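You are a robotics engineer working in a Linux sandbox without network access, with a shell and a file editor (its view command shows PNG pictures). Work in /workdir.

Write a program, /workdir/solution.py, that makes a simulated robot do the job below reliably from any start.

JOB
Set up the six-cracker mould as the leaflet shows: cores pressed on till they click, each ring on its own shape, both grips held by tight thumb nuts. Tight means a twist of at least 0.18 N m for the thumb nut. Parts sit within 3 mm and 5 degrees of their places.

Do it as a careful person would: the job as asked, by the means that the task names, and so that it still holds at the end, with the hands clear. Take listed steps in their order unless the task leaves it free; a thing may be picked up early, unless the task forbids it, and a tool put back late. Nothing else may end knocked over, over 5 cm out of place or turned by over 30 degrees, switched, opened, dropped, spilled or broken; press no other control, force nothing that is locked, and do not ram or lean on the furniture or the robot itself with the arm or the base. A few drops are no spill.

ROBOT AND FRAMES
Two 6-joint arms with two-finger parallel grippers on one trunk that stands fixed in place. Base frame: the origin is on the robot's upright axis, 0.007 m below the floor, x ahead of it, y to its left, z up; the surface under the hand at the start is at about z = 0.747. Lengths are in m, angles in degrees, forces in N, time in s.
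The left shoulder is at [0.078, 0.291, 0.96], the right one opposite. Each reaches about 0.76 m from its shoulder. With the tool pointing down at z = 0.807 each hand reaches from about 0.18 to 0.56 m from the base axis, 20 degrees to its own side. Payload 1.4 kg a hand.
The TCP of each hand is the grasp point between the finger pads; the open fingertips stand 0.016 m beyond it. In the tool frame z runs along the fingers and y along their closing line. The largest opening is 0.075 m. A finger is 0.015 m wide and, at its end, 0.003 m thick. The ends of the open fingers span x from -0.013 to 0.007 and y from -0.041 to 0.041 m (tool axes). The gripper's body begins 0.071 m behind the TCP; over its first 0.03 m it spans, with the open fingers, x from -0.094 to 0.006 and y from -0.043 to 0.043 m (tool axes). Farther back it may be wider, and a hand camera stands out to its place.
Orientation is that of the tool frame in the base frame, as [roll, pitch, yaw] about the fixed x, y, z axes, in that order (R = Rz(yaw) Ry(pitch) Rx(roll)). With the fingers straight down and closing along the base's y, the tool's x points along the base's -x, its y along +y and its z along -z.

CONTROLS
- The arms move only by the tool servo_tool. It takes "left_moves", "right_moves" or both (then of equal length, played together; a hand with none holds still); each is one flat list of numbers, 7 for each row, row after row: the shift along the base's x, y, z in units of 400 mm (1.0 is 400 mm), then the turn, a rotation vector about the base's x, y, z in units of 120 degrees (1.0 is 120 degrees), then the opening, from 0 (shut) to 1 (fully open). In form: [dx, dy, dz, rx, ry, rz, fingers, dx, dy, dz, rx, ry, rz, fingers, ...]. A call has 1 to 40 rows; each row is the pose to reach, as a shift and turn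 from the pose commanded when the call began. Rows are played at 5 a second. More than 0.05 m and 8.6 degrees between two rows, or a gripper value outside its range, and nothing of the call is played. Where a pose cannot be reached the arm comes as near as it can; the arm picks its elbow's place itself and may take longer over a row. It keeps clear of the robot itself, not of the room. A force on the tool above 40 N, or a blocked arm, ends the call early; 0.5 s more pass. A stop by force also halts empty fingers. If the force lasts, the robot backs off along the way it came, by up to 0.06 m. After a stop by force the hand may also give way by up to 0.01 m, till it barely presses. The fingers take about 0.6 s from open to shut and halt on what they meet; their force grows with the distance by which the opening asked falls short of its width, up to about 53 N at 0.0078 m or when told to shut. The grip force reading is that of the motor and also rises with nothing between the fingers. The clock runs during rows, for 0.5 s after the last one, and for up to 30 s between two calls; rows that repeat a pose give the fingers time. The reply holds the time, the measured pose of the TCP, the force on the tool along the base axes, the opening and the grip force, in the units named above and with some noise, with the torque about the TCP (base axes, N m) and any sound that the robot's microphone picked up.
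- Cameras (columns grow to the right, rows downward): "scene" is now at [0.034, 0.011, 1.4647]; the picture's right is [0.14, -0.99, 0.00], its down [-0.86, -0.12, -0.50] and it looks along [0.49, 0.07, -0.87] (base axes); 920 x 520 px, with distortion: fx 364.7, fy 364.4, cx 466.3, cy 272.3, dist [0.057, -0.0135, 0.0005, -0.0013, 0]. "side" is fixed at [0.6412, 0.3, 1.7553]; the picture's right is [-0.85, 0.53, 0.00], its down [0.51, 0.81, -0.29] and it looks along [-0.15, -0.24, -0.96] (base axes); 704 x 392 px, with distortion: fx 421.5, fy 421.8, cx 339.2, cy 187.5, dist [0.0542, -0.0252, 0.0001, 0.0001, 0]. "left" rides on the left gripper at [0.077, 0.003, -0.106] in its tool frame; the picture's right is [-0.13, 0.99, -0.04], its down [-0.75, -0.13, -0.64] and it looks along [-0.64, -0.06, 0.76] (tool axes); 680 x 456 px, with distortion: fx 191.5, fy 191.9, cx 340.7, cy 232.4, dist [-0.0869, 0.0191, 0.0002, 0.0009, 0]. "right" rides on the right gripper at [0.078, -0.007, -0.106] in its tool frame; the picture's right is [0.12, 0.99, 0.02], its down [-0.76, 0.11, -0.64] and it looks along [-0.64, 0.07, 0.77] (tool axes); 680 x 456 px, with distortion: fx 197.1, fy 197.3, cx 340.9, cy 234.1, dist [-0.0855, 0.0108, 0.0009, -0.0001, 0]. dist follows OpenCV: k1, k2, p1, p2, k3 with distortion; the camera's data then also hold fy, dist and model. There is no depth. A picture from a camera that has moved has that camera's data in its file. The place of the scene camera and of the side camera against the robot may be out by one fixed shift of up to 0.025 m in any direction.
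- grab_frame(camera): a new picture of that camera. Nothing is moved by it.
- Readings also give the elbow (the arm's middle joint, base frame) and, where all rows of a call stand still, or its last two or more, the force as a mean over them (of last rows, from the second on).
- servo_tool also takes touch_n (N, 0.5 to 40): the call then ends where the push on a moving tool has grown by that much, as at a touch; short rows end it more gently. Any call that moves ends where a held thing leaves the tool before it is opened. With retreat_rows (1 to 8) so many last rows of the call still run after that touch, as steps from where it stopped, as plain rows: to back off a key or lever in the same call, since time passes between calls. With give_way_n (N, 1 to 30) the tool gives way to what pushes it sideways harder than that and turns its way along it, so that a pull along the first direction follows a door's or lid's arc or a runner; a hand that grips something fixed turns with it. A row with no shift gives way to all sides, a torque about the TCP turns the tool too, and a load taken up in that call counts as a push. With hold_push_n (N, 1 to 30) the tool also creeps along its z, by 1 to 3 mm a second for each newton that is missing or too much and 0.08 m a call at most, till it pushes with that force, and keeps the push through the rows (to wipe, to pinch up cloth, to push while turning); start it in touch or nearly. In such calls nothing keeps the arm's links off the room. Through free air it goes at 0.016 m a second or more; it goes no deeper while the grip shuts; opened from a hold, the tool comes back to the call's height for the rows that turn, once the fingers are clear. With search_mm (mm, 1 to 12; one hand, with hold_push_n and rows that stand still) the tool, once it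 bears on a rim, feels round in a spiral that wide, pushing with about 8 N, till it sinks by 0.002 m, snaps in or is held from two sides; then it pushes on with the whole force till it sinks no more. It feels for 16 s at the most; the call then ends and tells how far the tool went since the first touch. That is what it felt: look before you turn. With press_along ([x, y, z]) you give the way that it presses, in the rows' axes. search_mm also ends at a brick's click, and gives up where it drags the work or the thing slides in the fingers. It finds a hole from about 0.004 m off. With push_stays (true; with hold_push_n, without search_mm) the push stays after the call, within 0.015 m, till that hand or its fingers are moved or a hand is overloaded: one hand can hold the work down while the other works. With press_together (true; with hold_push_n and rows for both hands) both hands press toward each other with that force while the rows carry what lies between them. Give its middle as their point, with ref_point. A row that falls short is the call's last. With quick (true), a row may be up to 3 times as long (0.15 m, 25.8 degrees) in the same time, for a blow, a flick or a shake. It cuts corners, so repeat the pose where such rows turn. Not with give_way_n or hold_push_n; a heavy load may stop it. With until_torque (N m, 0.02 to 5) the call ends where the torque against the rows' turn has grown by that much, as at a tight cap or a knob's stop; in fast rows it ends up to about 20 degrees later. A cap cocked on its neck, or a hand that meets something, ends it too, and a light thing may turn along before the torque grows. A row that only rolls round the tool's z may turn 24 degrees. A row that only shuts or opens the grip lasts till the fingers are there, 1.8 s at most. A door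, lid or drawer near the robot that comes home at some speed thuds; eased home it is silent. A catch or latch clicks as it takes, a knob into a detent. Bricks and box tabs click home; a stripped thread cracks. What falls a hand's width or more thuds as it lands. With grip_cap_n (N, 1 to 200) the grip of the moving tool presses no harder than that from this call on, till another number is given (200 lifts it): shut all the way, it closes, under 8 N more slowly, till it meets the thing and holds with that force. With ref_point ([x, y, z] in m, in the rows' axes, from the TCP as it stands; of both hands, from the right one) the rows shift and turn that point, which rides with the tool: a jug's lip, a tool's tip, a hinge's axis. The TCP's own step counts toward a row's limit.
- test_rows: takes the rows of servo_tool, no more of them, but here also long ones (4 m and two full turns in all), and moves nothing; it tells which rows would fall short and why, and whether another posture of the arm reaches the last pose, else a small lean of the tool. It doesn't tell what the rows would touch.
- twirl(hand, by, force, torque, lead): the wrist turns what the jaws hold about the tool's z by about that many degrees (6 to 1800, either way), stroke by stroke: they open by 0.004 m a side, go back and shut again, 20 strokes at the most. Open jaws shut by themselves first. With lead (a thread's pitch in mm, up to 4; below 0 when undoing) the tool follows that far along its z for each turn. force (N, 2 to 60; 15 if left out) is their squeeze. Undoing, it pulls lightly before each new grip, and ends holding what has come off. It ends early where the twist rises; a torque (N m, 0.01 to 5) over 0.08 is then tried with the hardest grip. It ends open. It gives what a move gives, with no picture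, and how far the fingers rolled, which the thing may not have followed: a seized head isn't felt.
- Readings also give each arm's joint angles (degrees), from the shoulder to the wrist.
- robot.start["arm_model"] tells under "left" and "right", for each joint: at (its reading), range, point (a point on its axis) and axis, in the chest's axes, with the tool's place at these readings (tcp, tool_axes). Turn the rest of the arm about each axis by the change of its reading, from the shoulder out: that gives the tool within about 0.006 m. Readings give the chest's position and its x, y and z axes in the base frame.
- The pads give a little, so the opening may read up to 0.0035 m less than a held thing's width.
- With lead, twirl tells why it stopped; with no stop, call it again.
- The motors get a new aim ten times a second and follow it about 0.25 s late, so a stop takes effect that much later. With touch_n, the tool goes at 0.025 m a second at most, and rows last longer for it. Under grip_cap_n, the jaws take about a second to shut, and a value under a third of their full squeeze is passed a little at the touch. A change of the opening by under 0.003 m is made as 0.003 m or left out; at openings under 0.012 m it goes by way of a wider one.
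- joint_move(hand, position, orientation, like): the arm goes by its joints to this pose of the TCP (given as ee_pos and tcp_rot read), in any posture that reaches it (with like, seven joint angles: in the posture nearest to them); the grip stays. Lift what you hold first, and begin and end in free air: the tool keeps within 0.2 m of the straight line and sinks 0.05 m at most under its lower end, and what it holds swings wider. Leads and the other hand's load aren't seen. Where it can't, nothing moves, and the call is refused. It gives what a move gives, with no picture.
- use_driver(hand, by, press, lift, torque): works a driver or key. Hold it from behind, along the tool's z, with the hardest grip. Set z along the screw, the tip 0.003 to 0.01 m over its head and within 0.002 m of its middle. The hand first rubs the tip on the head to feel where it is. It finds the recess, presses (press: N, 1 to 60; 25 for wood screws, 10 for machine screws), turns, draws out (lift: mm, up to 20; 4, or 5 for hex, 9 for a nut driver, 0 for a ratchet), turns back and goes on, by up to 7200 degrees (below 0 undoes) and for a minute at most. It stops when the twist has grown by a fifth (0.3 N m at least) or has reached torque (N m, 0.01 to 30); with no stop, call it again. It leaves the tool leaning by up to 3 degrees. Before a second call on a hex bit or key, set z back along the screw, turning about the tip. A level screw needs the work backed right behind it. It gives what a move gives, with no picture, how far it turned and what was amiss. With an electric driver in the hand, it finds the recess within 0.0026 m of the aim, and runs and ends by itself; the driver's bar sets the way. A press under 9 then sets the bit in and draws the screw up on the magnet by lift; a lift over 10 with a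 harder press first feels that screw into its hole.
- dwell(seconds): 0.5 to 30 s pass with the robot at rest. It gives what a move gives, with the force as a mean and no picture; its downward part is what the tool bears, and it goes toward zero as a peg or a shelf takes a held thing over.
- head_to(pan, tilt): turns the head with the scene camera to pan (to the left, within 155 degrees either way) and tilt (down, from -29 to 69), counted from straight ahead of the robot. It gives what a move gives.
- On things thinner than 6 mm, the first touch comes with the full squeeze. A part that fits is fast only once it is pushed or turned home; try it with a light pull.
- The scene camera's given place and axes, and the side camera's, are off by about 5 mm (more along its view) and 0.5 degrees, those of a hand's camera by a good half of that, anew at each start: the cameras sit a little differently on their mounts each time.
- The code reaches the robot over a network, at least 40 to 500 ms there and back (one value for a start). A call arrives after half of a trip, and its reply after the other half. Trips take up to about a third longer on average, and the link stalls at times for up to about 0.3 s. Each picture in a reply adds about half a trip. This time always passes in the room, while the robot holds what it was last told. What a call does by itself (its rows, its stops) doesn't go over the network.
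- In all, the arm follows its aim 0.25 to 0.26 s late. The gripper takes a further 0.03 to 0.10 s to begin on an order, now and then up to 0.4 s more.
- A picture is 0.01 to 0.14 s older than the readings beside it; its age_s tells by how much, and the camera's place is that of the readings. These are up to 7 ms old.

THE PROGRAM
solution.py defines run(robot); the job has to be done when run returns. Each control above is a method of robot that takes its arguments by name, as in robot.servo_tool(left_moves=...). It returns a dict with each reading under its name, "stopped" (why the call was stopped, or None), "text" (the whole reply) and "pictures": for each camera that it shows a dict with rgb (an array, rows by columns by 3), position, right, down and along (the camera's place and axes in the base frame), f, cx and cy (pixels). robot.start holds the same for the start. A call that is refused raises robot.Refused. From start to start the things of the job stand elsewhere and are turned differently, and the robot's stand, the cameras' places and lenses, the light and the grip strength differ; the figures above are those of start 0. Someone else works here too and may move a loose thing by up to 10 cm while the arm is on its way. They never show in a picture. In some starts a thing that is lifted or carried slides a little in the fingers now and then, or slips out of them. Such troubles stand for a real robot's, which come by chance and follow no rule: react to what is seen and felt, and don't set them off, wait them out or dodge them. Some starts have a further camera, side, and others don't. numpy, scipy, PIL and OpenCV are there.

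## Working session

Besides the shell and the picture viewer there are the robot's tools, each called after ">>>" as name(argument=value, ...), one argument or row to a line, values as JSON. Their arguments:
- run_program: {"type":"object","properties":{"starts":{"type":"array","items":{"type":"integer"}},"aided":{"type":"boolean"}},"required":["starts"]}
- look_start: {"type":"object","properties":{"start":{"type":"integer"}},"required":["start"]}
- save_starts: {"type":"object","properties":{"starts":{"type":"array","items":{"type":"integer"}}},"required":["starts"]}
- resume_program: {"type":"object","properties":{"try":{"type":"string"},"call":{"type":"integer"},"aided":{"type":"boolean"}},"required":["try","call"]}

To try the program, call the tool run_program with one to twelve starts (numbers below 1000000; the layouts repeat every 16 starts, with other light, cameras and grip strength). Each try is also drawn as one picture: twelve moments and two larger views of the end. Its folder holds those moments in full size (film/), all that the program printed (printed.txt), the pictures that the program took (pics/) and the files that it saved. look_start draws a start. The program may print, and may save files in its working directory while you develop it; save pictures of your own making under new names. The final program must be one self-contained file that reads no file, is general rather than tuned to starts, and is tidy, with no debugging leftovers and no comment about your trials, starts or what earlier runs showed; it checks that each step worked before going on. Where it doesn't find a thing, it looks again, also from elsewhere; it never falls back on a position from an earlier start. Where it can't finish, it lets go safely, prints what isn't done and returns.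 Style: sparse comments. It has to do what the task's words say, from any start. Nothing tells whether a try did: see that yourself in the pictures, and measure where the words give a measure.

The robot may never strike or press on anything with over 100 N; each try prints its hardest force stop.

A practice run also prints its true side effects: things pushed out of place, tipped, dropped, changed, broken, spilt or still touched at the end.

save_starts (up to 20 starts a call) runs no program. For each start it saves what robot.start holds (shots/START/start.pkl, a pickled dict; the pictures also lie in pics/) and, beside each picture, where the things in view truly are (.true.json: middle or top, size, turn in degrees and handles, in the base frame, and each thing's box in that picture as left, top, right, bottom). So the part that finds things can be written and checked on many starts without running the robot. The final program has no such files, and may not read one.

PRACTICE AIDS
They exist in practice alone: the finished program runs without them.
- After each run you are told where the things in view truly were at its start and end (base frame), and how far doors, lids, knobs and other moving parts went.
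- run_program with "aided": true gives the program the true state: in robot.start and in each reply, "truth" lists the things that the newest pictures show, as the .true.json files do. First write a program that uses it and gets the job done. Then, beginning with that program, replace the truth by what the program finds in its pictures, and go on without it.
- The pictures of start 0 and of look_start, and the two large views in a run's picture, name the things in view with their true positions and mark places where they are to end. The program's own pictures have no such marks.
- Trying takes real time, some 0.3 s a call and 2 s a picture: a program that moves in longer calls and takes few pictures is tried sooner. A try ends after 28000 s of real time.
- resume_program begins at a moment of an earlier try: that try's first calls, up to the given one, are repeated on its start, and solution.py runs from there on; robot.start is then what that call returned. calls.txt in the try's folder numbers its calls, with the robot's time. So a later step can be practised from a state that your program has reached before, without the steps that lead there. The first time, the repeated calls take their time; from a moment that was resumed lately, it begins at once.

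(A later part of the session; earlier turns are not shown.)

```bash
cd /workdir && cat dev/src/g_plan.py dev/src/h_cell.py
```

```text
# ---------------------------------------------------------------- choosing grasps and places

LEANS = rad(np.arange(0, 51, 5))
AZIMUTHS = rad(np.arange(0, 360, 15))
PLAY = np.array([0.010, 0.0065, 0.004])
Move = namedtuple("Move", "cost arm part lean pick place seat by_ends", defaults=[None] * 7)
NO_MOVE = Move(np.inf)


def cheapest(moves):
    return min(moves, key=lambda move: move.cost, default=NO_MOVE)


def hand_points(arm, opening):
    """Points on the hand, each with the room it needs below and beside it."""
    rows = []
    for back in (0, 0.004, 0.008, 0.013, 0.019, 0.027, 0.037, 0.047, 0.057, 0.064, 0.069, 0.071, 0.082):
        rear, outer = -np.interp(back, (0, 0.057, 0.066, 0.071), (0.004, 0.057, 0.073, 0.095)), opening / 2 + 0.003 + 0.26 * back
        for x, y in ((0.007, opening / 2), (rear, opening / 2), (0.007, outer), (rear / 2, outer), (rear, outer)):
            rows += [(x, side * y, 0.015 - back, 0.05 * back, 0.07 * back) for side in (-1, 1)]
    rows += [(x, y, -0.071, 0.005, 0.008) for x in (-0.094, -0.07, 0.006) for y in np.linspace(-0.043, 0.043, 5)]
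    rows += [(x, y, -0.1, 0.005, 0.008) for x in (-0.094, 0.006) for y in (-0.043, 0, 0.043)]
    for lens in (arm.mount[:3, 3], (0.075, 0, -0.114)):
        rows += [(*lens, 0.015, 0.011), (*lens, 0.008, 0.018)]
    return np.array(rows + [(*-TOOL, 0.055, 0.045)])


def tip_drop(lean):
    """How far the finger tips reach below the pinch."""
    return 0.007 * np.cos(lean) + 0.006 * abs(np.sin(lean))


class Room:
    """For any point over the bench, how far it is sideways from the nearest thing that reaches its height.

    One part may be left out. Where a hand sees that part sunk into the board, it sees all round it as much lower."""

    def __init__(self, bench, but=None):
        heights = bench.relief(but)
        self.corner, self.levels, self.but = bench.corner, np.unique(heights[::2, ::2]), but
        cells = (cv2.distanceTransform((heights <= z).astype(np.uint8), cv2.DIST_L2, 5) for z in (0, *self.levels))
        self.fields = np.array([cv2.convertScaleAbs(np.minimum(distances, 85), alpha=3) for distances in cells])
        if but:
            self.levels -= np.clip(bench.level(but.middle) + 0.0005 - but.points[:, 2].min(), 0, 0.004)

    def free(self, X, below=0.0):
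        i, j = np.moveaxis(np.clip((X - self.corner)[..., :2] / MAP_CELL + 0.5, 0, MAP_SIZE - 1).astype(int), -1, 0)
        return (self.fields[np.searchsorted(self.levels, X[..., 2] - below), i, j] / 3 - 0.5) * MAP_CELL

    def clearance(self, T, points):
        return (self.free(apply(T, points[:, :3]), points[:, 3]) - points[:, 4]).min(-1)

    def pinches_more(self, T, width):
        """Whether another thing would come between the fingers as they close on the part that is left out."""
        edges = [(x, side * (width / 2 - 0.003), 0.013 - back) for back in np.arange(0, 0.06, 0.006) for x in (0.005, -back) for side in (-1, 1)]
        return self.but is not None and self.free(apply(T, edges)).min(-1) < 0

    def rate(self, arm, T, width):
        """The cost of each hand pose round something of this width, infinite where it won't do, and the opening to use."""
        openings = np.clip(width + 2 * PLAY, 0, FULL_GAP)
        costs, reached = np.full(T.shape[:-2] + PLAY.shape, np.inf), arm.spare(T) > rad(1.5)
        for i, opening in enumerate(openings):
            room, spare = np.minimum(self.clearance(T[reached], hand_points(arm, opening)), PLAY[i]), arm.spare(T[reached], opening)
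            cost = 3 * (1 - room / PLAY[0]) ** 4 + 5 * np.maximum(1 - room / 0.003, 0) + 2 * np.maximum(1 - spare / rad(14), 0) ** 2
            costs[..., i][reached] = np.where((room > 0) & (spare > rad(1.5)), cost, np.inf)
        return np.where(self.pinches_more(T, width), np.inf, costs.min(-1)), openings[costs.argmin(-1)]


def lean_cost(lean):
    return ((lean - rad(20)) / rad(30)) ** 2


def vagueness(arm, part, lean, T):
    """A hand that leans far sees poorly what it holds, and a stretched arm comes to rest far off its aim."""
    return 1.5 * max((lean - rad(29 if part.kind == "nut" else 35)) / rad(7), 0) ** 2 + 4 * max(1 - arm.spare(T) / rad(8), 0)


def grasps(part, T, leans, by_ends=False):
    """Hand poses, by lean and azimuth, that take a part at pose T. A lying one is first taken towards its lower end."""
    leans, along = np.reshape(leans, (-1, 1)), angle_of(T[:, 2])
    if abs(T[2, 2]) >= 0.5:
        level = T if T[2, 2] > 0 else T @ pose(R=rot_x(np.pi))
        short = part.overhang + 0.003 * (part.kind in SIDES) * (leans[..., None] > rad(47))
        return level @ hand_pose(part.pinch - short * heading(part.azimuths), part.azimuths, leans)
    point = T[:3, 3] + np.maximum(tip_drop(leans) + 0.0012 - part.half_width, 0)[..., None] * UP
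    if by_ends:
        off = np.array([(0, 0, 0.0015), (0, 0.004, 0.0015), (0, -0.004, 0.0015), (0, 0, 0.009)] * 2) @ rot_z(-along)
        return hand_pose(point + off, along + np.repeat([np.pi / 2, -np.pi / 2], 4), leans)
    return hand_pose(point + 0.002 * T[:3, 2], along + np.array([np.pi, 0]), leans)


def round_nut(point, azimuth, lean):
    """Hand poses for turning a nut. It sits well ahead in the pads, for a hard twist rolls it backwards."""
    return hand_pose(point - 0.003 * heading(azimuth), azimuth, lean)


class Planner:
    """The ways to move one part, as things lie now. It is not put down near a part that is to be shunned."""

    def __init__(self, bench, hands, part, shunned=None):
        self.bench, self.hands, self.part, self.shunned, self.room = bench, hands, part, shunned, Room(bench, part)
        xs, ys = (np.arange(margin - half, half - 0.02, 0.016) for half, margin in zip(bench.board_half, (0.06, 0.024)))
        spots = apply(bench.board, list(itertools.product(xs, ys, [0])))
        around = self.space(spots) - part.half_width
        good = (around > 0.011) & (norm((spots - part.middle)[:, :2], axis=1) > 0.02 * (part.failures > 0))
        self.spots = spots[good]
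        self.spot_costs = 2 * np.maximum(1 - around[good] / 0.045, 0) ** 2 + norm(self.spots - part.middle, axis=1)
        self.whim, self.rated = np.random.default_rng(part.failures), {}

    def space(self, X):
        """The free board round these points. Where a part was lost from sight, it may still stand."""
        lost = [norm((X - place)[..., :2], axis=-1) - 0.015 for place in self.bench.phantoms]
        space = np.min([self.room.free(X + 0.003 * UP), self.bench.inset(X), *lost], 0)
        return np.minimum(space, norm(X - self.shunned.middle, axis=-1) - self.shunned.half_width - 0.04) if self.shunned else space

    def rate(self, arm, T, by_ends=False):
        """After failures some chance enters, so that another way gets tried."""
        costs = self.room.rate(arm, T, self.part.width(by_ends))[0]
        return costs + 0.5 * min(self.part.failures, 3) * self.whim.random(costs.shape)

    def best_by_lean(self, arm, T, leans):
        poses = grasps(self.part, T, leans)
        ahead = poses[..., 1, 1] * np.cos(arm.bearing(T[:3, 3])) - poses[..., 0, 1] * np.sin(arm.bearing(T[:3, 3]))
        costs = self.rate(arm, poses) + 0.3 * (1 - ahead)
        return costs.min(1), poses[np.arange(len(poses)), costs.argmin(1)]

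    def seatings(self, seats):
        """For each arm and lean, the best way into one of the seats, as yet without a pick."""
        part = self.part
        for arm in self.hands:
            ways = [(*self.best_by_lean(arm, self.bench.plate @ seat.place, LEANS), seat) for seat in seats]
            for i, lean in enumerate(LEANS):
                move = cheapest(Move(costs[i] + lean_cost(lean) + vagueness(arm, part, lean, places[i]) + norm(places[i, :3, 3] - part.middle),
                                     arm, part, lean, None, places[i], seat) for costs, places, seat in ways)
                if move.cost < np.inf:
                    yield move

    def to_seat(self, seats):
        moves = []
        for move in self.seatings(seats):
            (cost,), (pick,) = self.best_by_lean(move.arm, self.part.T, move.lean)
            moves.append(move._replace(cost=move.cost + cost, pick=pick))
        return cheapest(moves)

    def spot_poses(self, lean, lying):
        height = max(tip_drop(lean) + 0.0012, self.part.half_width) if lying else self.part.half_height + self.part.pinch[2]
        return hand_pose(self.spots[:, None] + height * UP, AZIMUTHS, lean)

    def rate_spots(self, arm, lean, lying, by_ends=False):
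        key = (arm, lean, lying, by_ends)
        if key not in self.rated:
            self.rated[key] = self.rate(arm, self.spot_poses(lean, lying), by_ends)
        return self.rated[key]

    def handiness(self, seats):
        """For each spot and azimuth, the cost of bringing the upright part from there into a seat."""
        seatings = sorted(self.seatings(seats), key=lambda move: move.cost)
        takers = [move for arm in self.hands for move in [m for m in seatings if m.arm is arm][:2]]
        takers = takers or [Move(0, arm, lean=rad(40)) for arm in self.hands]
        costs = np.min([move.cost + self.rate_spots(move.arm, move.lean, False) for move in takers], 0)
        return np.min([np.roll(costs, int(round(a / AZIMUTHS[1])), 1) for a in self.part.azimuths], 0)

    def best_spot(self, arm, lean, lying, later=0, by_ends=False):
        costs = self.rate_spots(arm, lean, lying, by_ends) + later + self.spot_costs[:, None]
        if self.part.kind == "grip":
            axis = self.spots[:, None, None] + np.linspace(-0.055, 0.055, 7)[:, None] * heading(AZIMUTHS)[:, None]
            costs[self.space(axis).min(-1) < 0.024] = np.inf
        return (costs.min(), self.spot_poses(lean, lying).reshape(-1, 4, 4)[costs.argmin()]) if costs.size else (np.inf, None)

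    def to_spot(self, seats):
        """A move to a free spot on the board that leaves the part upright, or a step nearer to that."""
        later = np.minimum(self.handiness(seats), np.inf if seats and self.part.upright else 8)
        if self.part.lying:
            return cheapest(move for arm in self.hands for move in (*self.uprightings(arm, later), *self.turnings(arm, later)))
        moves, swing = [], rad(85 if self.part.kind == "nut" else 70)
        for arm in self.hands:
            leans = LEANS[[0, 2, 4, 6, 8, 9, 10]] if self.part.upright else rad([45, 50])
            for lean, cost, pick in zip(leans, *self.best_by_lean(arm, self.part.T, leans)):
                if cost < np.inf:
                    more, place = self.best_spot(arm, lean, False, later) if self.part.upright else self.best_spot(arm, lean - swing, True)
                    moves.append(Move(cost + more + lean_cost(lean), arm, self.part, lean, pick, place))
        return cheapest(moves)

    def put_aside(self, arm):
        """Where to put down a part that is in the hand, so that it stands if that can be had."""
        axis = arm.hold[:3, 2]
        lean = np.arctan2(-axis[0], -axis[2])
        lying = not rad(-35) < lean < rad(55)
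        cost, place = self.best_spot(arm, np.clip(wrap(lean + np.pi / 2, np.pi) if lying else lean, rad(-35), rad(50)), lying)
        return place if cost < np.inf else None

    def stroke(self, point):
        """The arm, lean and run of azimuths that turn a nut at this point farthest clockwise in one grip."""
        ways = []
        for arm, lean in itertools.product(self.hands, LEANS):
            azimuths = arm.bearing(point) + rad(np.arange(77, -78, -7))
            costs = self.room.rate(arm, round_nut(point, azimuths, lean), self.part.width())[0]
            for limit in (0.15, 0.5, 1.2):
                for first, last in np.nonzero(np.diff(np.r_[False, costs < limit, False]))[0].reshape(-1, 2):
                    worth = np.log(last - first) - limit - abs(lean - rad(15)) + 0.2 * self.part.failures * self.whim.random()
                    ways += [(worth, arm, lean, azimuths[first:last])] * int(last - first > 6)
        if not ways:
            raise Trouble("there is no room to turn a nut")
        return max(ways, key=lambda way: way[0])[1:]

    def rakings(self, grip):
        """Ways to draw a ring nearer with a grip that is held by one end and slopes into it. Their place is the hand's path."""
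        ring, source = self.part, Planner(self.bench, self.hands, grip)
        rim = self.bench.level(ring.points).max() + 2 * ring.half_height
        for arm, lean in itertools.product(self.hands, LEANS[-4:]):
            (cost,), (pick,) = source.best_by_lean(arm, grip.T, lean)
            end = apply(inv(pick), grip.middle + grip.body.offsets[0] * heading(azimuth_of(pick)) - grip.half_height * UP)
            for turn, slope, short in itertools.product((-20, -10, 0, 10, 20), (7, 11, 15), (0, 0.007, 0.014)) if cost < np.inf else []:
                azimuth = arm.bearing(ring.middle) + rad(turn)
                run = -np.arange(0, 0.07, 0.003)[:, None] * heading(azimuth)
                run = run[:max(np.logical_and.accumulate(self.room.free(ring.middle + run, 0.003) > ring.body.radius).sum(), 9)]
                T = hand_pose(np.zeros(3), azimuth, lean - rad(slope))
                path = shifted(T, np.r_[ring.middle[:2], rim - 0.012] - short * heading(azimuth) - apply(T, end) + run)
                yield Move(cost + source.rate(arm, path).max() + 200 * short - slope / 4 - len(run) / 8, arm, grip, lean, pick, path)

    def uprightings(self, arm, later):
        """The hand swings a lying part most of the way up, and it rocks the rest."""
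        leans = np.arange(-40, 56, 5)
        picks = grasps(self.part, self.part.T, rad(leans))
        stand = functools.cache(lambda lean: self.best_spot(arm, rad(lean), False, later))
        for ((i, flipped), cost), rest in itertools.product(np.ndenumerate(self.rate(arm, picks)), (0, 5, 10, 15, 20)):
            lean = leans[i] + (90 - rest) * (1 if flipped else -1)
            if cost < np.inf and -40 <= lean <= 50:
                yield Move(cost + stand(lean)[0] + (rest / 14) ** 2, arm, self.part, rad(leans[i]), picks[i, flipped], stand(lean)[1])

    def turnings(self, arm, later):
        """A lying part, taken by its sides or by its ends, is laid where it can be stood up next."""
        steep = np.min([self.rate_spots(hand, rad(45), True) for hand in self.hands], 0) + later.min(initial=8) + 3
        for by_ends, lean in itertools.product((False, True), rad([-20, 0, 15, 30, 40])):
            picks = grasps(self.part, self.part.T, lean, by_ends)[0]
            for pick, cost in zip(picks, self.rate(arm, picks, by_ends)):
                if cost < np.inf:
                    turn = azimuth_of(pick) - angle_of(-self.part.T[:, 2])
                    more, place = self.best_spot(arm, lean, True, np.roll(steep, round(turn / AZIMUTHS[1]), 1), by_ends)
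                    off = norm(apply(pick, PINCH) - self.part.middle)
                    yield Move(cost + more + lean_cost(lean) / 4 + 150 * off, arm, self.part, lean, pick, place, None, by_ends)


# ---------------------------------------------------------------- looking and getting about

# Reach, bearing off the plate, height, azimuth, lean and roll of the views in which a hand gets to know its errors.
CALIBRATION_VIEWS = [
    (0.50, 0, 0.15, 0, 35, 0), (0.58, 0, 0.12, 0, 45, 0), (0.50, 18, 0.11, -50, 30, 20), (0.44, 12, 0.10, -30, 15, 0),
    (0.38, 25, 0.10, -45, 5, 0), (0.36, 0, 0.17, 0, 35, 0), (0.42, -12, 0.10, 30, 15, 0), (0.50, -14, 0.11, 45, 30, -20),
    (0.53, 0, 0.09, 0, 20, 25), (0.44, 0, 0.08, 0, 0, 0), (0.38, -10, 0.08, 75, -5, 0), (0.52, 5, 0.08, -10, 15, -25)]
WORK_HEIGHT = 0.775
CUBE = np.array(list(itertools.product((-1, 1), repeat=3)))


class Cell:
    """The robot at the bench: what it sees and how it gets about."""

    def __init__(self, robot):
        self.robot, self.arms = robot, [Arm(robot, "left"), Arm(robot, "right")]
        self.palette, self.head_error = Palette(), np.eye(4)
        self.bench, self.hands, self.centre = None, [], np.array([0.6, 0, WORK_HEIGHT])
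        self.setbacks, self.whim = 0, np.random.default_rng(0)

    def route(self, arm, goal):
        """Swings to these joint angles, lifted at the shoulder as little as clears everything."""
        ways = [np.array([arm.q, goal]) - [0, lift, 0, 0, 0, 0] for lift in rad([0, 2, 4, 7, 10, 14, 19, 25])]
        blocked = [0]
        if self.bench and arm in self.hands:
            room, points = Room(self.bench, arm.held), hand_points(arm, max(arm.gap, arm.opening))
            if arm.held:
                load = apply(arm.hold, np.vstack([arm.held.bulk * [share, share, 1] for share in (0.2, 0.6, 1)]))
                points = np.vstack([points, np.pad(load, ((0, 0), (0, 2)))])
            qs = np.array([np.linspace(*way, 30) for way in ways])
            clearance = room.clearance(arm.footing @ forward(arm.side, qs + arm.joint_error(goal, 0)), points + [0, 0, 0, 0.018, 0.012])
            blocked = (clearance < 0).sum(1) + (body_clearance(arm.side, qs, max(arm.gap, arm.opening)) < 0.004).sum(1)
        way = ways[np.argmin(blocked)]
        arm.swing(*(way if way is not ways[0] else []), goal)

    def park(self, arm):
        outward = np.clip(rad(30) - arm.side * arm.bearing(self.centre), 0, rad(50))
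        q = np.r_[-outward, rad([-15, 90, 65, 0, 0])]
        if abs(arm.q - q).max() > rad(4):
            self.route(arm, q)

    def approach(self, arm, T, height=0.0, lift=0.0, alone=True):
        """Brings the hand to some height over a pose, and higher still by a lift at the shoulder."""
        for other in self.arms:
            if alone and other is not arm:
                self.park(other)
        self.route(arm, arm.above(arm.solve(T), height) - [0, lift, 0, 0, 0, 0])

    def overview(self):
        for arm in self.arms:
            self.park(arm)
        picture = self.robot.grab_frame(camera="scene")["pictures"]["scene"]
        view = View(picture, self.head_error @ camera_pose(picture), self.palette)
        view.hide(TRUNK_CORNER * CUBE[1::2], 2)
        for arm in self.arms:
            tool, _, joints = chain(arm.side, arm.q)
            joints = [arm.root - 0.03 * UP, *joints[1:5], apply(tool, PALM.mean(0))]
            for ends in zip(joints, joints[1:]):
                view.hide(np.vstack([end + 0.042 * CUBE for end in ends]), 2)
        return view

    def face_plate(self):
        for pan in (None, 0, 35, -35):
            if pan is not None:
                self.robot.head_to(pan=pan, tilt=50)
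            view = self.overview()
            fit = find_plate(view, WORK_HEIGHT, 1, 0.15)
            if fit:
                self.centre = view.on_level(view.project(fit.T[:3, 3]), WORK_HEIGHT)[0]
                self.robot.head_to(pan=float(deg(angle_of(self.centre))), tilt=55)
                return
        raise Trouble("the plate is not to be seen")

    def tour(self, arm):
        """Pictures of the plate from many postures."""
        shots = []
        for reach, off, height, azimuth, lean, roll in CALIBRATION_VIEWS:
            bearing = arm.bearing(self.centre) - arm.side * rad(off)
            place = (arm.root + min(reach, arm.distance(self.centre) - 0.02) * heading(bearing)) * [1, 1, 0]
            T = hand_pose(place + (WORK_HEIGHT + height) * UP, bearing - arm.side * rad(azimuth), rad(lean), arm.side * rad(roll))
            if arm.spare(T, FULL_GAP) > rad(1):
                self.approach(arm, T)
                shots.append(arm.shoot())
        return shots

    def get_bearings(self):
        """Calibrates the arms and the cameras on the plate and finds the parts."""
        self.face_plate()
        self.hands = [arm for arm in self.arms if arm.distance(self.centre) < 0.8]
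        shots, sightings, tips, plate = {arm: self.tour(arm) for arm in self.hands}, [], {}, None
        for arm in self.hands:
            views = [arm.view(*shot) for shot in shots[arm]]
            pixels = find_finger_tips(views, arm.gap)
            if pixels is not None:
                tips[arm] = (views[0], arm.gap, pixels)
            for shot, view in zip(shots[arm], views):
                fit = find_plate(view, WORK_HEIGHT, 1, 1)
                if fit:
                    sightings.append(Sighting(arm, shot, view, Fit([view], pad_tops(1), fit.T, [1] * 6, reaches=(2, 2))))
                    plate = fit.T
            note('calibration', arm.name, len(views), sum(s.arm is arm for s in sightings), arm in tips)  # dev
            if sum(s.arm is arm for s in sightings) < 5:
                raise Trouble(f"the {arm.name} hand does not find the plate")
        bench = Bench(*calibrate(sightings, tips, plate))
        view = self.overview()
        fit = find_plate(view, bench.plate[2, 3], bench.k, 0.15)
        if not fit:
            raise Trouble("the plate is not to be seen")
        level = pose(fit.T[:3, 3], rot_z(yaw_of(fit.T)))
        error = bench.plate @ inv(Fit([view], pad_tops(bench.k), level, [0.03] * 3 + [1e-4, 1e-4, 0.1], reaches=(2, 2)).T)
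        self.head_error, view.T = error @ self.head_error, error @ view.T
        for _ in range(2):
            bench.learn_colours([view])
            bench.find_board(view)
            bench.parts = []
            bench.survey(view)
        for arm in self.hands:
            bench.learn_colours([arm.view(*shot) for shot in shots[arm]])
        bench.map_clutter(view)
        self.bench = bench

    def survey(self):
        view = self.overview()
        self.bench.track_plate(view)
        self.bench.fit_board(view)
        self.bench.survey(view)
        snap(view, [(p.shape, p.T) for p in self.bench.loose], 'survey', 200)  # dev
        if not self.bench.complete and not self.bench.search_afield:
            self.sweep()
            self.bench.survey(self.overview())
        audit(self)  # dev

    def look_at(self, arm, point, side=None, height=0.055):
        """A picture of a point from near by: low down, and from along the line of this azimuth if one is given."""
        beyond, lean, azimuth = mesh((0, 0.025, 0.05), LEANS[::2], AZIMUTHS)
        poses = hand_pose(point + height * UP + beyond[:, None] * heading(azimuth), azimuth, lean)
        costs = Room(self.bench).rate(arm, poses, FULL_GAP)[0] + 3 * (arm.spare(poses, FULL_GAP) < rad(5)) + 20 * beyond
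        costs += lean_cost(lean - rad(15)) - 0.3 * np.cos(azimuth - arm.bearing(point)) + 0.5 * self.setbacks * self.whim.random(costs.shape)
        if side is not None:
            costs += 6 * np.sin(azimuth - side) ** 2
        if costs.min() == np.inf:
            raise Trouble("a place cannot be looked at")
        arm.opening = FULL_GAP
        self.approach(arm, poses[costs.argmin()])
        return arm.look()

    def nearest_hand(self, point):
        return min(self.hands, key=lambda arm: abs(arm.distance(point) - 0.4))

    def sweep(self):
        """The hands look over the board for what the head does not find."""
        bench = self.bench
        for x, y in itertools.product((-0.9, 0.3), (0.7, 0, -0.7)):
            if not bench.complete:
                point = apply(bench.board, [*bench.board_half * (x, y), 0])
                arm = self.nearest_hand(point)
                point += (np.clip(arm.distance(point), 0.24, 0.58) - arm.distance(point)) * heading(arm.bearing(point))
                view = self.look_at(arm, point, height=0.14)
                bench.weed(view)
                bench.add_missing(view, 0.1, CLEAR)
                snap(view, [(p.shape, p.T) for p in bench.loose], 'sweep', 220)  # dev
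                note('sweep', self.robot.n, len(bench.parts), bench.parts[-1], mm(bench.parts[-1].middle), round(bench.parts[-1].merit, 2))  # dev
        bench.search_afield |= not bench.complete

    def sight(self, part, views, radius):
        """Fits a loose part to a hand's pictures of it; tells whether it shows in them."""
        fit = self.bench.match(views, part, views[0].project(part.middle), radius)
        for view in views: snap(view, [(part.shape, fit.T if fit else part.T)], f'{part.kind} {fit.merit if fit else 0:.2f}')  # dev
        if fit: note('  locate', part.kind, mm(fit.T[:3, 3] - part.middle), 'tilt %.0f merit %.2f' % (deg(tilt_of(fit.T)), fit.merit))  # dev
        expected = fit and part.verified and norm(fit.T[:3, 3] - part.middle) < 0.004
        if not fit or fit.merit < (0.2 if part.kind in SIDES else 0.16 if expected else 0.26):
            return False
        part.T, part.verified = fit.T, True
        return True

    def locate(self, part, views, radius):
        if not self.sight(part, views, radius):
            self.bench.dismiss(part)
            raise Trouble(f"a {part} is not where it was seen")

    def inspect(self, part):
        """Tells from two sides whether a core or a nut stands or lies, and which end is which."""
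        arm = self.nearest_hand(part.middle)
        views = [self.look_at(arm, part.middle, angle_of(part.T[:, 2]) + np.pi / 2 if part.lying else arm.bearing(part.middle) + np.pi / 4)]
        self.bench.align(views[0], part.middle)
        views.append(self.look_at(arm, part.middle, azimuth_of(arm.tool) + np.pi / 2))
        self.locate(part, views, 0.008)
        if part.lying and max(squareness(view, part) for view in views) < 0.65:
            views = [self.look_at(arm, part.middle, angle_of(part.T[:, 2]), 0.04), *views]
            self.locate(part, views, 0.003)
        if is_reversed(max(views, key=lambda view: squareness(view, part)), part):
            part.T = part.T @ pose(2 * part.body.centre, rot_x(np.pi))
        part.inspected = True
```

```bash
cd /workdir && cat dev/src/i_handling.py
```

```text
# ---------------------------------------------------------------- handling the parts

class Worker(Cell):
    """The single operations of the job. Each checks its result and raises Trouble if it failed."""

    def regrasp(self, move):
        """The planned grasp adapted to where the part is now seen, and the opening for it."""
        poses = grasps(move.part, move.part.T, move.lean, move.by_ends)[0]
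        costs, openings = Room(self.bench, move.part).rate(move.arm, poses, move.part.width(move.by_ends))
        turns = abs(wrap(np.array([azimuth_of(T) for T in poses]) - azimuth_of(move.pick)))
        off = norm(apply(poses, [PINCH])[:, 0] - move.part.middle, axis=1)
        costs = np.where(turns < rad(50), costs + 3 * turns + 150 * off, np.inf)
        if costs.min() == np.inf:
            raise Trouble(f"there is no room to take a {move.part}")
        return poses[costs.argmin()], openings[costs.argmin()]

    def feel_level(self, arm, part, T):
        """Rests the finger tips on the board beside a low part, which tells how low it lies."""
        arm.bear(arm.solve(shifted(T, -0.004 * UP)), 2)
        rise = apply(arm.tool, FINGER[:2])[:, 2].min() - (part.middle[2] - part.half_height)
        note('  felt', mm(rise), self.robot.last[arm.name + '_contact_force'])  # dev
        if abs(rise) < 0.007:
            part.T = shifted(part.T, rise * UP)

    def take(self, move):
        arm, part = move.arm, move.part
        arm.opening = FULL_GAP
        self.approach(arm, move.pick, 0.04, rad(3.5))
        first = arm.look()
        self.bench.align(first, part.middle)
        self.locate(part, [first], 0.007)
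        T, opening = self.regrasp(move)
        arm.fingers(opening)
        drift = np.zeros(3)
        for tolerance in np.array([0.004, 0.005, 0.006]) + 0.002 * (self.bench.inset(part.middle) < 0):
            middle = part.middle
            arm.land(shifted(T, -drift), 0.04, free=True)
            drift += 0.4 * np.clip((arm.tool - T)[:3, 3], -0.004, 0.004)
            if part.kind == "nut" and not part.lying:
                self.feel_level(arm, part, T)
                self.sight(part, [arm.look()], 0.006)
            else:
                self.sight(part, [first, arm.look()], 0.003)
            T = shifted(T, part.middle - middle)
            miss = (apply(arm.tool, PINCH) - apply(T, PINCH)) @ rot_z(azimuth_of(T))
            note('  landed', mm(miss), 'opening', mm(opening))  # dev
            if norm(miss * [1, 0.5, 1]) < tolerance:
                break
            arm.rise(0.03)
        else:
            raise Trouble(f"the hand does not get to a {part}")
        hold = pose((inv(arm.tool) @ part.T)[:3, 3] * [1, 0, 1], (inv(T) @ part.T)[:3, :3])
        if not arm.clasp(part.width(move.by_ends)):
            raise Trouble(f"the fingers did not close on a {part}")
        arm.held, arm.hold = part, hold
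        arm.rise(0.04)
        self.check_hold(arm, arm.look(), 0.002, 0.0015)

    def check_hold(self, arm, view, level_sigma, height_sigma):
        """Fits the held part anew, for it may have slid in the fingers."""
        part = arm.held
        if not arm.gripping:
            raise Trouble(f"a {part} slipped out of the fingers")
        sigma = [level_sigma, 0.0003, height_sigma, 0.005, 0.04, 0.01]
        fit = Fit([view], part.shape, view.tool @ arm.hold, sigma, reaches=(8, 5, 3, 2), axes=rot_z(azimuth_of(view.tool)))
        snap(view, [(part.shape, fit.T)], f'held {fit.merit:.2f} {fit.count}')  # dev
        d = difference(fit.T, view.tool @ arm.hold).reshape(2, 3) @ rot_z(azimuth_of(view.tool)); note('  held', mm(d[0]), deg(d[1]).round(1), 'merit %.2f' % fit.merit, 'gap', mm(arm.gap - arm.width))  # dev
        if part.kind == "nut" and part.upright:
            arm.hold = inv(view.tool) @ find_bore(view, part, view.tool @ arm.hold)[0]
        elif fit.merit > 0.3:
            arm.hold = inv(view.tool) @ fit.T

    def let_go(self, arm):
        """Takes the load off the arm, opens as far as there is room and lifts the hand away."""
        part, arm.held = arm.held, None
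        arm.relax()
        arm.fingers(Room(self.bench, part).rate(arm, shifted(arm.tool, 0.004 * UP), arm.gap + 0.001)[1])
        arm.rise(0.035)

    def set_down(self, arm, place):
        part = arm.held
        self.approach(arm, place, 0.04)
        self.check_hold(arm, arm.look(), 0.001, 0.002)
        T = shifted(place, (self.bench.board[2, 3] - 0.003 - apply(place @ arm.hold, part.bulk)[:, 2].min()) * UP)
        arm.land(T, 0.04)
        arm.bear(arm.solve(T), 1.5)
        note('  set down', mm(difference(arm.tool, T)[:3]), 'tilt %.0f' % deg(tilt_of(part.T)))  # dev
        self.let_go(arm)
        part.settle(self.bench.board[2, 3])

    def rake(self, ring):
        """Draws a ring that is out of reach nearer with a grip, and lays that back; tells whether there was a way to."""
        grips = [part for part in self.bench.loose if part.kind == "grip"]
        for grip in grips:
            grip.overhang = grip.body.offsets[0] - 0.01
        try:
            move = cheapest(move for grip in grips for move in Planner(self.bench, self.hands, ring).rakings(grip))
            note('RAKE', self.robot.n, ring, mm(ring.middle), 'cost %.1f' % move.cost, move.cost < np.inf and (move.arm.name, mm(move.place[[0, -1], :3, 3]).tolist(), int(deg(azimuth_of(move.place[0]))), deg(move.lean), 180 - deg(tilt_of(move.place[0]))))  # dev
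            if move.cost == np.inf:
                return False
            self.take(move)
        finally:
            for grip in grips:
                grip.overhang = 0.0
        arm, ring.verified, ring.failures = move.arm, False, ring.failures + 1
        self.approach(arm, move.place[0], 0.045)
        arm.land(move.place[0], 0.045)
        servo({arm: arm.tracing(move.place)})
        arm.rise(0.05)
        self.set_down(arm, move.pick)
        return True

    def plate_seen(self, view):
        """The plate's pose as it appears to a hand, with that arm's errors in it."""
        fit = self.bench.fit_plate(view, [0.004, 0.004, 0.004, 0.008, 0.008, 0.015], (12, 8, 5, 3, 2))
        if fit.count < 25 or fit.found < 0.3:
            raise Trouble("the hand does not find the plate")
        return fit.T

    def sight_seat(self, arm, seat):
        """The plate, the held part's offset from its seat, and the direction from that part to the camera."""
        view = arm.look()
        self.check_hold(arm, view, 0.0007, 0.002)
        plate, middle = self.plate_seen(view), (view.tool @ arm.hold)[:3, 3]
        return plate, middle - (plate @ seat.place)[:3, 3], (view.eye - middle) / norm(view.eye - middle)

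    def insert(self, move):
        """Brings the held part onto its pin, pad or stud, and returns the joint angles at which it is home.

        One camera tells poorly how far off a small part is held. One that misses rests at a known height, which tells it.
        So a nut is first set down beside its stud's middle on purpose."""
        arm, part, seat = move.arm, move.part, move.seat
        self.approach(arm, move.place, seat.clear + 0.03)
        arm.land(shifted(move.place, (seat.clear + 0.01) * UP), 0.02, free=True)
        plate = self.sight_seat(arm, seat)[0]
        note('  plate seen', mm(difference(plate @ seat.place, self.bench.plate @ seat.place)))  # dev
        T, drift, doubt, sunk, arm.sounds = move.place, np.zeros(3), 12.0 * seat.small, seat.sunk, []
        probing = part.kind == "nut"
        for step in seat.tries:
            T = seat.hand_for(plate, T, arm.hold)
            aside = rot_z(azimuth_of(T)) @ ((0, 0.004, 0) if probing else (step, 0, 0))
            home = shifted(T, aside - drift)
            arm.land(shifted(home, (seat.entry - 0.003) * UP), seat.clear - seat.entry + 0.022)
            arm.bear(arm.solve(home), 3, 0.04)
            seen, off, sight = self.sight_seat(arm, seat)
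            moved = ((seen - plate) @ seat.place)[:3, 3] * [1, 1, 0]
            axes = rot_z(azimuth_of(T)); note('  peck', self.robot.n, part.kind, mm(off @ axes), 'aimed', mm(step), 'drift', mm(drift @ axes)[:2], 'moved', mm(moved @ axes)[:2], 'motor', mm(difference(arm.tool, home)[:3] @ axes))  # dev
            plate, drift = shifted(plate, moved), drift + 0.4 * np.clip(off + moved - aside, -0.003, 0.003) * [1, 1, 0]
            height = seat.clear - 0.006
            while not seat.small and seat.sunk < off[2] < height:
                arm.wiggle(shifted(home, off[2] * UP), 3)
                arm.bear(arm.solve(home), 3)
                height, off = off[2] - 0.001, self.sight_seat(arm, seat)[1]
                note('  wiggle', self.robot.n, part.kind, mm(off @ axes))  # dev
            centred = norm(off[:2]) < 0.006 and (not seat.small or norm(np.cross(off - 0.001 * UP, sight)) < 0.003)
            if centred and off[2] < sunk and not probing:
                seat.part, part.seat, part.failures = part, seat, 0
                return arm.solve(home)
            beside = probing and abs(off @ T[:3, 1]) > 0.002
            if seat.small and beside == probing and -0.008 < seat.entry - off[2] < 0.0035 + 0.004 * beside:
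                probing, doubt = False, max(doubt, 4 * (off[2] > seat.entry + 0.002))
                unexplained = (seat.entry - off[2]) / (doubt * sight[2] ** 2 + 1)
                arm.hold = shifted(arm.hold, doubt * sight[2] * unexplained * sight @ T[:3, :3])
                doubt, sunk = doubt / (doubt * sight[2] ** 2 + 1) / 2, seat.sunk - unexplained
            arm.rise(max(seat.entry - off[2], 0) + 0.008)
        raise Trouble(f"the {seat} does not go on")

    def press(self, arm, seat, home):
        for force in (13, 20, 26, 31, 35):
            if arm.sounds or arm.bear(home, force, may_stop=True)["stopped"]:
                break
            note('  press', force, arm.sounds, self.robot.last[arm.name + '_contact_force'], mm(difference(arm.tool, arm.true_pose(home))[:3]))  # dev
        seat.done = any("snap" in sound or "click" in sound for sound in arm.sounds)
        arm.bear(home, 0)

    def press_again(self, seat):
        """Takes hold of a part that is not quite home and presses it once more."""
        part = seat.part
        move = Planner(self.bench, self.hands, part).to_seat([seat])
        if move.cost == np.inf:
            raise Trouble(f"the {seat} is out of reach")
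        arm = move.arm
        arm.opening = self.regrasp(move)[1]
        self.approach(arm, move.place, 0.035)
        T = self.plate_seen(arm.look()) @ inv(self.bench.plate) @ move.place
        arm.land(T)
        home, arm.hold, arm.sounds = arm.solve(T), inv(T) @ part.T, []
        if arm.clasp(part.width()) and part.kind == "core":
            self.press(arm, seat, home)
            low = arm.tool[2, 3]
            arm.bear(home, -4)
            seat.done |= arm.tool[2, 3] < low + 0.004
            arm.bear(home, 3)
        elif arm.gripping:
            arm.wiggle(T, 3)
            arm.bear(home, 8)
        self.let_go(arm)
        self.confirm(arm, seat)

    def confirm(self, arm, seat):
        """Looks whether a part that the hand has left sits as it should."""
        part, view = seat.part, arm.look()
        part.T, place = self.bench.plate @ seat.place, self.plate_seen(view) @ seat.place
        shape = [part.body.filled()] if part.body.wall else part.shape
        fit = Fit([view], shape, place, [0.0007, 0.0007, 0.003, 0.04, 0.04, 0.03], self.bench.solids(part), (6, 4, 2))
        off = inv(place) @ fit.T
        snap(view, [(shape, fit.T)], f'seated {fit.merit:.2f}')  # dev
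        note('  confirm', self.robot.n, seat, mm(off[:3, 3]), 'tilt %.1f merit %.2f' % (deg(tilt_of(off)), fit.merit))  # dev
        if fit.merit < (0.2 if seat.small else 0.1) and not seat.done:
            seat.vacate()
            raise Trouble(f"the {seat} has left its place")
        if not seat.small:
            seat.done = off[2, 3] < seat.sunk and tilt_of(off) < rad(4.5)
        if not seat.done and part.kind != "nut":
            raise Trouble(f"the {seat} is not home")

    def put_in(self, move):
        arm, seat = move.arm, move.seat
        home = self.insert(move)
        if seat.kind == "core":
            self.press(arm, seat, home)
        self.let_go(arm)
        self.confirm(arm, seat)

    def circle_nut(self, arm, pinch, lean, azimuths):
        """The hand's pose at a nut as a function of its azimuth. The arm's errors change as it turns, so it looks thrice."""
        points = {}
        for azimuth in np.linspace(azimuths[-1], azimuths[0], 3):
            self.approach(arm, round_nut(apply(self.bench.plate, pinch), azimuth, lean), 0.035)
            with contextlib.suppress(Trouble):
                points[azimuth] = apply(self.plate_seen(arm.look()), pinch)
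        note('  circle', [mm(p - apply(self.bench.plate, pinch)).tolist() for p in points.values()])  # dev
        if not points:
            raise Trouble("the hand does not find the plate")
        marks, columns = list(points), np.transpose(list(points.values()))
        return lambda azimuth: round_nut(np.stack([np.interp(azimuth, marks, c) for c in columns], -1), azimuth, lean)

    def tighten(self, seat):
        """Runs a nut down its stud, stroke by stroke, and twists it tight."""
        nut = seat.part
        pinch = seat.place[:3, 3] + nut.pinch + (0.002 - self.bench.k * NUT_TRAVEL) * UP
        arm, lean, azimuths = Planner(self.bench, self.hands, nut).stroke(apply(self.bench.plate, pinch))
        note('tighten', seat, arm.name, deg(lean).round(), deg(azimuths[[0, -1]]).round())  # dev
        opening = arm.opening = nut.width() + 0.014
        hand_at = self.circle_nut(arm, pinch, lean, azimuths)
        arm.land(hand_at(azimuths[0]))
        turned_by, idle_twists, limit = 0.0, [0.08], 0.21
        for _ in range(60):
            if not arm.clasp(nut.width(), 40):
                break
            note('  grip', self.robot.n, mm((arm.tool - hand_at(azimuths[0]))[:3, 3] @ rot_z(azimuths[0])), mm(arm.gap), 'twist', arm.twist)  # dev
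            stopped = servo({arm: arm.tracing(hand_at(azimuths), 2)}, may_stop=True, until_torque=limit)["stopped"]
            turned_by += wrap(azimuths[0] - azimuth_of(arm.tool))
            now = azimuths[0] - wrap(azimuths[0] - azimuth_of(arm.tool)); note('  stroke', self.robot.n, deg(turned_by).round(), mm((arm.tool - hand_at(now))[:3, 3] @ rot_z(now)), 'twist', arm.twist, (stopped or '')[:18])  # dev
            if stopped or arm.twist > np.median(idle_twists) + 0.12:
                start, limit = min(azimuths.mean() + rad(25), azimuths[0]), min(limit + 0.03, 0.3)
                self.swing_back(arm, hand_at, start, opening)
                seat.done = self.twist_tight(arm, hand_at, start, max(start - rad(70), azimuths[-1]), np.median(idle_twists))
            else:
                idle_twists.append(arm.twist)
            if seat.done or turned_by > rad(9 * 360):
                break
            self.swing_back(arm, hand_at, azimuths[0], opening)
        self.let_go(arm)
        self.confirm(arm, seat)
        if not seat.done:
            raise Trouble(f"the {seat} does not get tight")

    def swing_back(self, arm, hand_at, azimuth, opening):
        """Opens, and turns the hand about a nut to a new azimuth."""
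        arm.relax(opening)
        turn = wrap(azimuth - azimuth_of(arm.tool))
        shares = np.linspace(0, 1, int(abs(turn) / rad(7)) + 3)
        heights = 0.005 * np.minimum(3 * np.sin(np.pi * shares), 1)
        servo({arm: arm.tracing([shifted(T, h * UP) for T, h in zip(hand_at(azimuth + (shares - 1) * turn), heights)])})
        for _ in range(3):
            short = hand_at(azimuth)[2, 3] - arm.tool[2, 3]
            if abs(short) > 0.0025:
                servo({arm: [arm.above(arm.aim, short)] * 2})

    def twist_tight(self, arm, hand_at, start, end, idle_twist):
        """Turns on in small steps until the twist is well over the one asked for; tells whether it got there."""
        arm.fingers(0)
        twists = [0.0]
        for azimuth in np.arange(start, end, -rad(3)):
            if servo({arm: arm.tracing(hand_at(azimuth - rad([0, 3])))}, may_stop=True)["stopped"]:
                break
            twists.append(arm.twist - max(idle_twist, 0.08))
            if np.mean(twists[-2:]) > FIRM_TWIST or (len(twists) > 6 and max(twists[-3:]) < 0.06):
                break
        note('  twists', np.array(twists), round(idle_twist, 2), arm.sounds)  # dev
        return np.mean(twists[-2:]) > FIRM_TWIST

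    def plate_holds(self, distance):
        """How each hand takes the plate to slide it: by a near dowel, or by the grip on that."""
        bench, room = self.bench, Room(self.bench)
        for arm, seat in zip(self.arms, bench.steps[2]):
            height, width = (0.008, 0.036) if seat.part else (0.005, 0.006)
            poses = bench.plate @ hand_pose(bench.k * np.array([-DOWEL_X, -arm.side * STUD_Y, height]), 0, LEANS)
            costs, openings = room.rate(arm, poses, bench.k * width)
            costs[arm.spare(shifted(poses, (distance + 0.015) * bench.plate[:3, 0])) < 0] += 10
            best = (costs + lean_cost(LEANS - rad(25))).argmin()
            if costs[best] == np.inf:
                raise Trouble("there is no room to take the plate")
            yield arm, poses[best], openings[best], bench.k * width

    def slide_board(self, distance):
        """Both hands lead the plate away from the robot by a distance. They bear down on it so that the board goes along."""
        bench, way, holds = self.bench, self.bench.plate[:3, 0], {}
        for arm, T, opening, width in list(self.plate_holds(distance)):
            arm.opening = opening
            self.approach(arm, T, 0.035, alone=False)
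            holds[arm] = self.plate_seen(arm.look()) @ inv(bench.plate) @ T
            arm.land(holds[arm])
            note('  at plate', mm(difference(arm.tool, holds[arm])[:3]))  # dev
            if not arm.clasp(width):
                raise Trouble("the fingers did not close on the plate")
            note('slide', mm(distance), arm.name, deg(np.pi - tilt_of(T)).round(), mm(arm.gap), 'board', mm(bench.board[:2, 3]))  # dev
        gone = np.zeros(3)
        for pull in np.sign(distance) * np.array([7, 10, 13]):
            steps = np.linspace(gone @ way, distance, int(abs(distance - gone @ way) / 0.004) + 2)
            paths = {arm: [arm.pushing(arm.solve(shifted(T, s * way)), pull * way - 7 * UP) for s in steps] for arm, T in holds.items()}
            servo({arm: [*np.linspace(arm.aim, path[0], 6), *path[1:]] for arm, path in paths.items()})
            gone = np.mean([(arm.tool - T)[:3, 3] for arm, T in holds.items()], 0)
            note('  gone', mm(gone), [self.robot.last[a.name + '_contact_force'] for a in holds])  # dev
            if (distance - gone @ way) * np.sign(distance) < 0.01:
                break
        servo({arm: np.linspace(arm.aim, arm.q, 7) for arm in holds})
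        bench.move_plate(shifted(bench.plate, 0.95 * gone))
        for arm in holds:
            self.let_go(arm)

    def recover(self):
        """Puts down what a hand still holds and lifts the hands off the work."""
        for arm in self.arms:
            arm.read(self.robot.dwell(seconds=0.5))
            part = arm.held
            if part and not part.seat and arm.clasp():
                arm.relax()
                arm.rise(0.03)
                place = Planner(self.bench, self.hands, part).put_aside(arm)
                if place is not None:
                    self.set_down(arm, place)
            if self.bench and arm.tool[2, 3] < self.bench.plate[2, 3] + 0.05:
                self.let_go(arm)
            arm.held = None
```

```bash
cd /workdir && cat dev/ed.py && cat dev/lint.py && awk 'length>120' solution.py | wc -l && awk 'length>130' solution.py | wc -l && python3 -c "import black" ; python3 --version; cat dev/sim.sh
```

```text
def sub(f,a,b,n=1):
    f='/workdir/dev/src/'+f+'.py'; s=open(f).read(); assert a in s,(f,a); assert n!=1 or s.count(a)==1,('many',f,a); open(f,'w').write(s.replace(a,b))
def between(f,a,z,b):
    f='/workdir/dev/src/'+f+'.py'; s=open(f).read(); i=s.index(a); j=s.index(z,i) if z else len(s); open(f,'w').write(s[:i]+b+s[j:])
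# unused names / attributes / long lines in solution.py
import ast,collections,builtins
src=open('/workdir/solution.py').read();t=ast.parse(src)
loads=collections.Counter(n.id for n in ast.walk(t) if isinstance(n,ast.Name) and isinstance(n.ctx,ast.Load))
attrs=collections.Counter(n.attr for n in ast.walk(t) if isinstance(n,ast.Attribute) and isinstance(n.ctx,ast.Load))
defined=set(dir(builtins))
for n in ast.walk(t):
    if isinstance(n,(ast.FunctionDef,ast.ClassDef)):
        defined.add(n.name)
        if not loads[n.name] and not attrs[n.name] and not n.name.startswith('__'): print('unused def',n.name)
    if isinstance(n,ast.alias):
        defined.add(n.asname or n.name)
        if not loads[n.asname or n.name]: print('unused import',n.name)
    if isinstance(n,ast.Attribute) and isinstance(n.ctx,ast.Store) and not attrs[n.attr]: print('unused attr',n.attr,n.lineno)
    if isinstance(n,ast.Name) and isinstance(n.ctx,ast.Store):
        defined.add(n.id)
        if not loads[n.id] and n.id!='_': print('unused name',n.id,n.lineno)
    if isinstance(n,ast.arg): defined.add(n.arg)
    if isinstance(n,ast.FunctionDef):
        l={m.id for m in ast.walk(n) if isinstance(m,ast.Name) and isinstance(m.ctx,ast.Load)}
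        s={m.id for m in ast.walk(n) if isinstance(m,ast.Name) and isinstance(m.ctx,ast.Store)}|{a.arg for a in n.args.args}
        if s-l-{'_','self'}: print('unused local',n.name,s-l-{'_','self'})
print('undefined',set(loads)-defined);L=src.split('\n');print(len(L),'lines; longest',max(map(len,L)),'over 140:',sum(len(l)>140 for l in L))
100
33
Python 3.13.15
# sim.sh "benches" "seeds"
export OMP_NUM_THREADS=1; cd /workdir; A=(); B=(); i=0
for s in $2; do for b in $1; do if ((i++%2)); then A+=($b:$s); else B+=($b:$s); fi; done; done
python3 dev/n2.py ${A[@]} > /tmp/a.txt 2>&1 & python3 dev/n2.py ${B[@]} > /tmp/b.txt 2>&1; wait; cat /tmp/a.txt /tmp/b.txt | sort -n > /tmp/sim.txtTraceback (most recent call last):
  File "<string>", line 1, in <module>
    import black
ModuleNotFoundError: No module named 'black'
```

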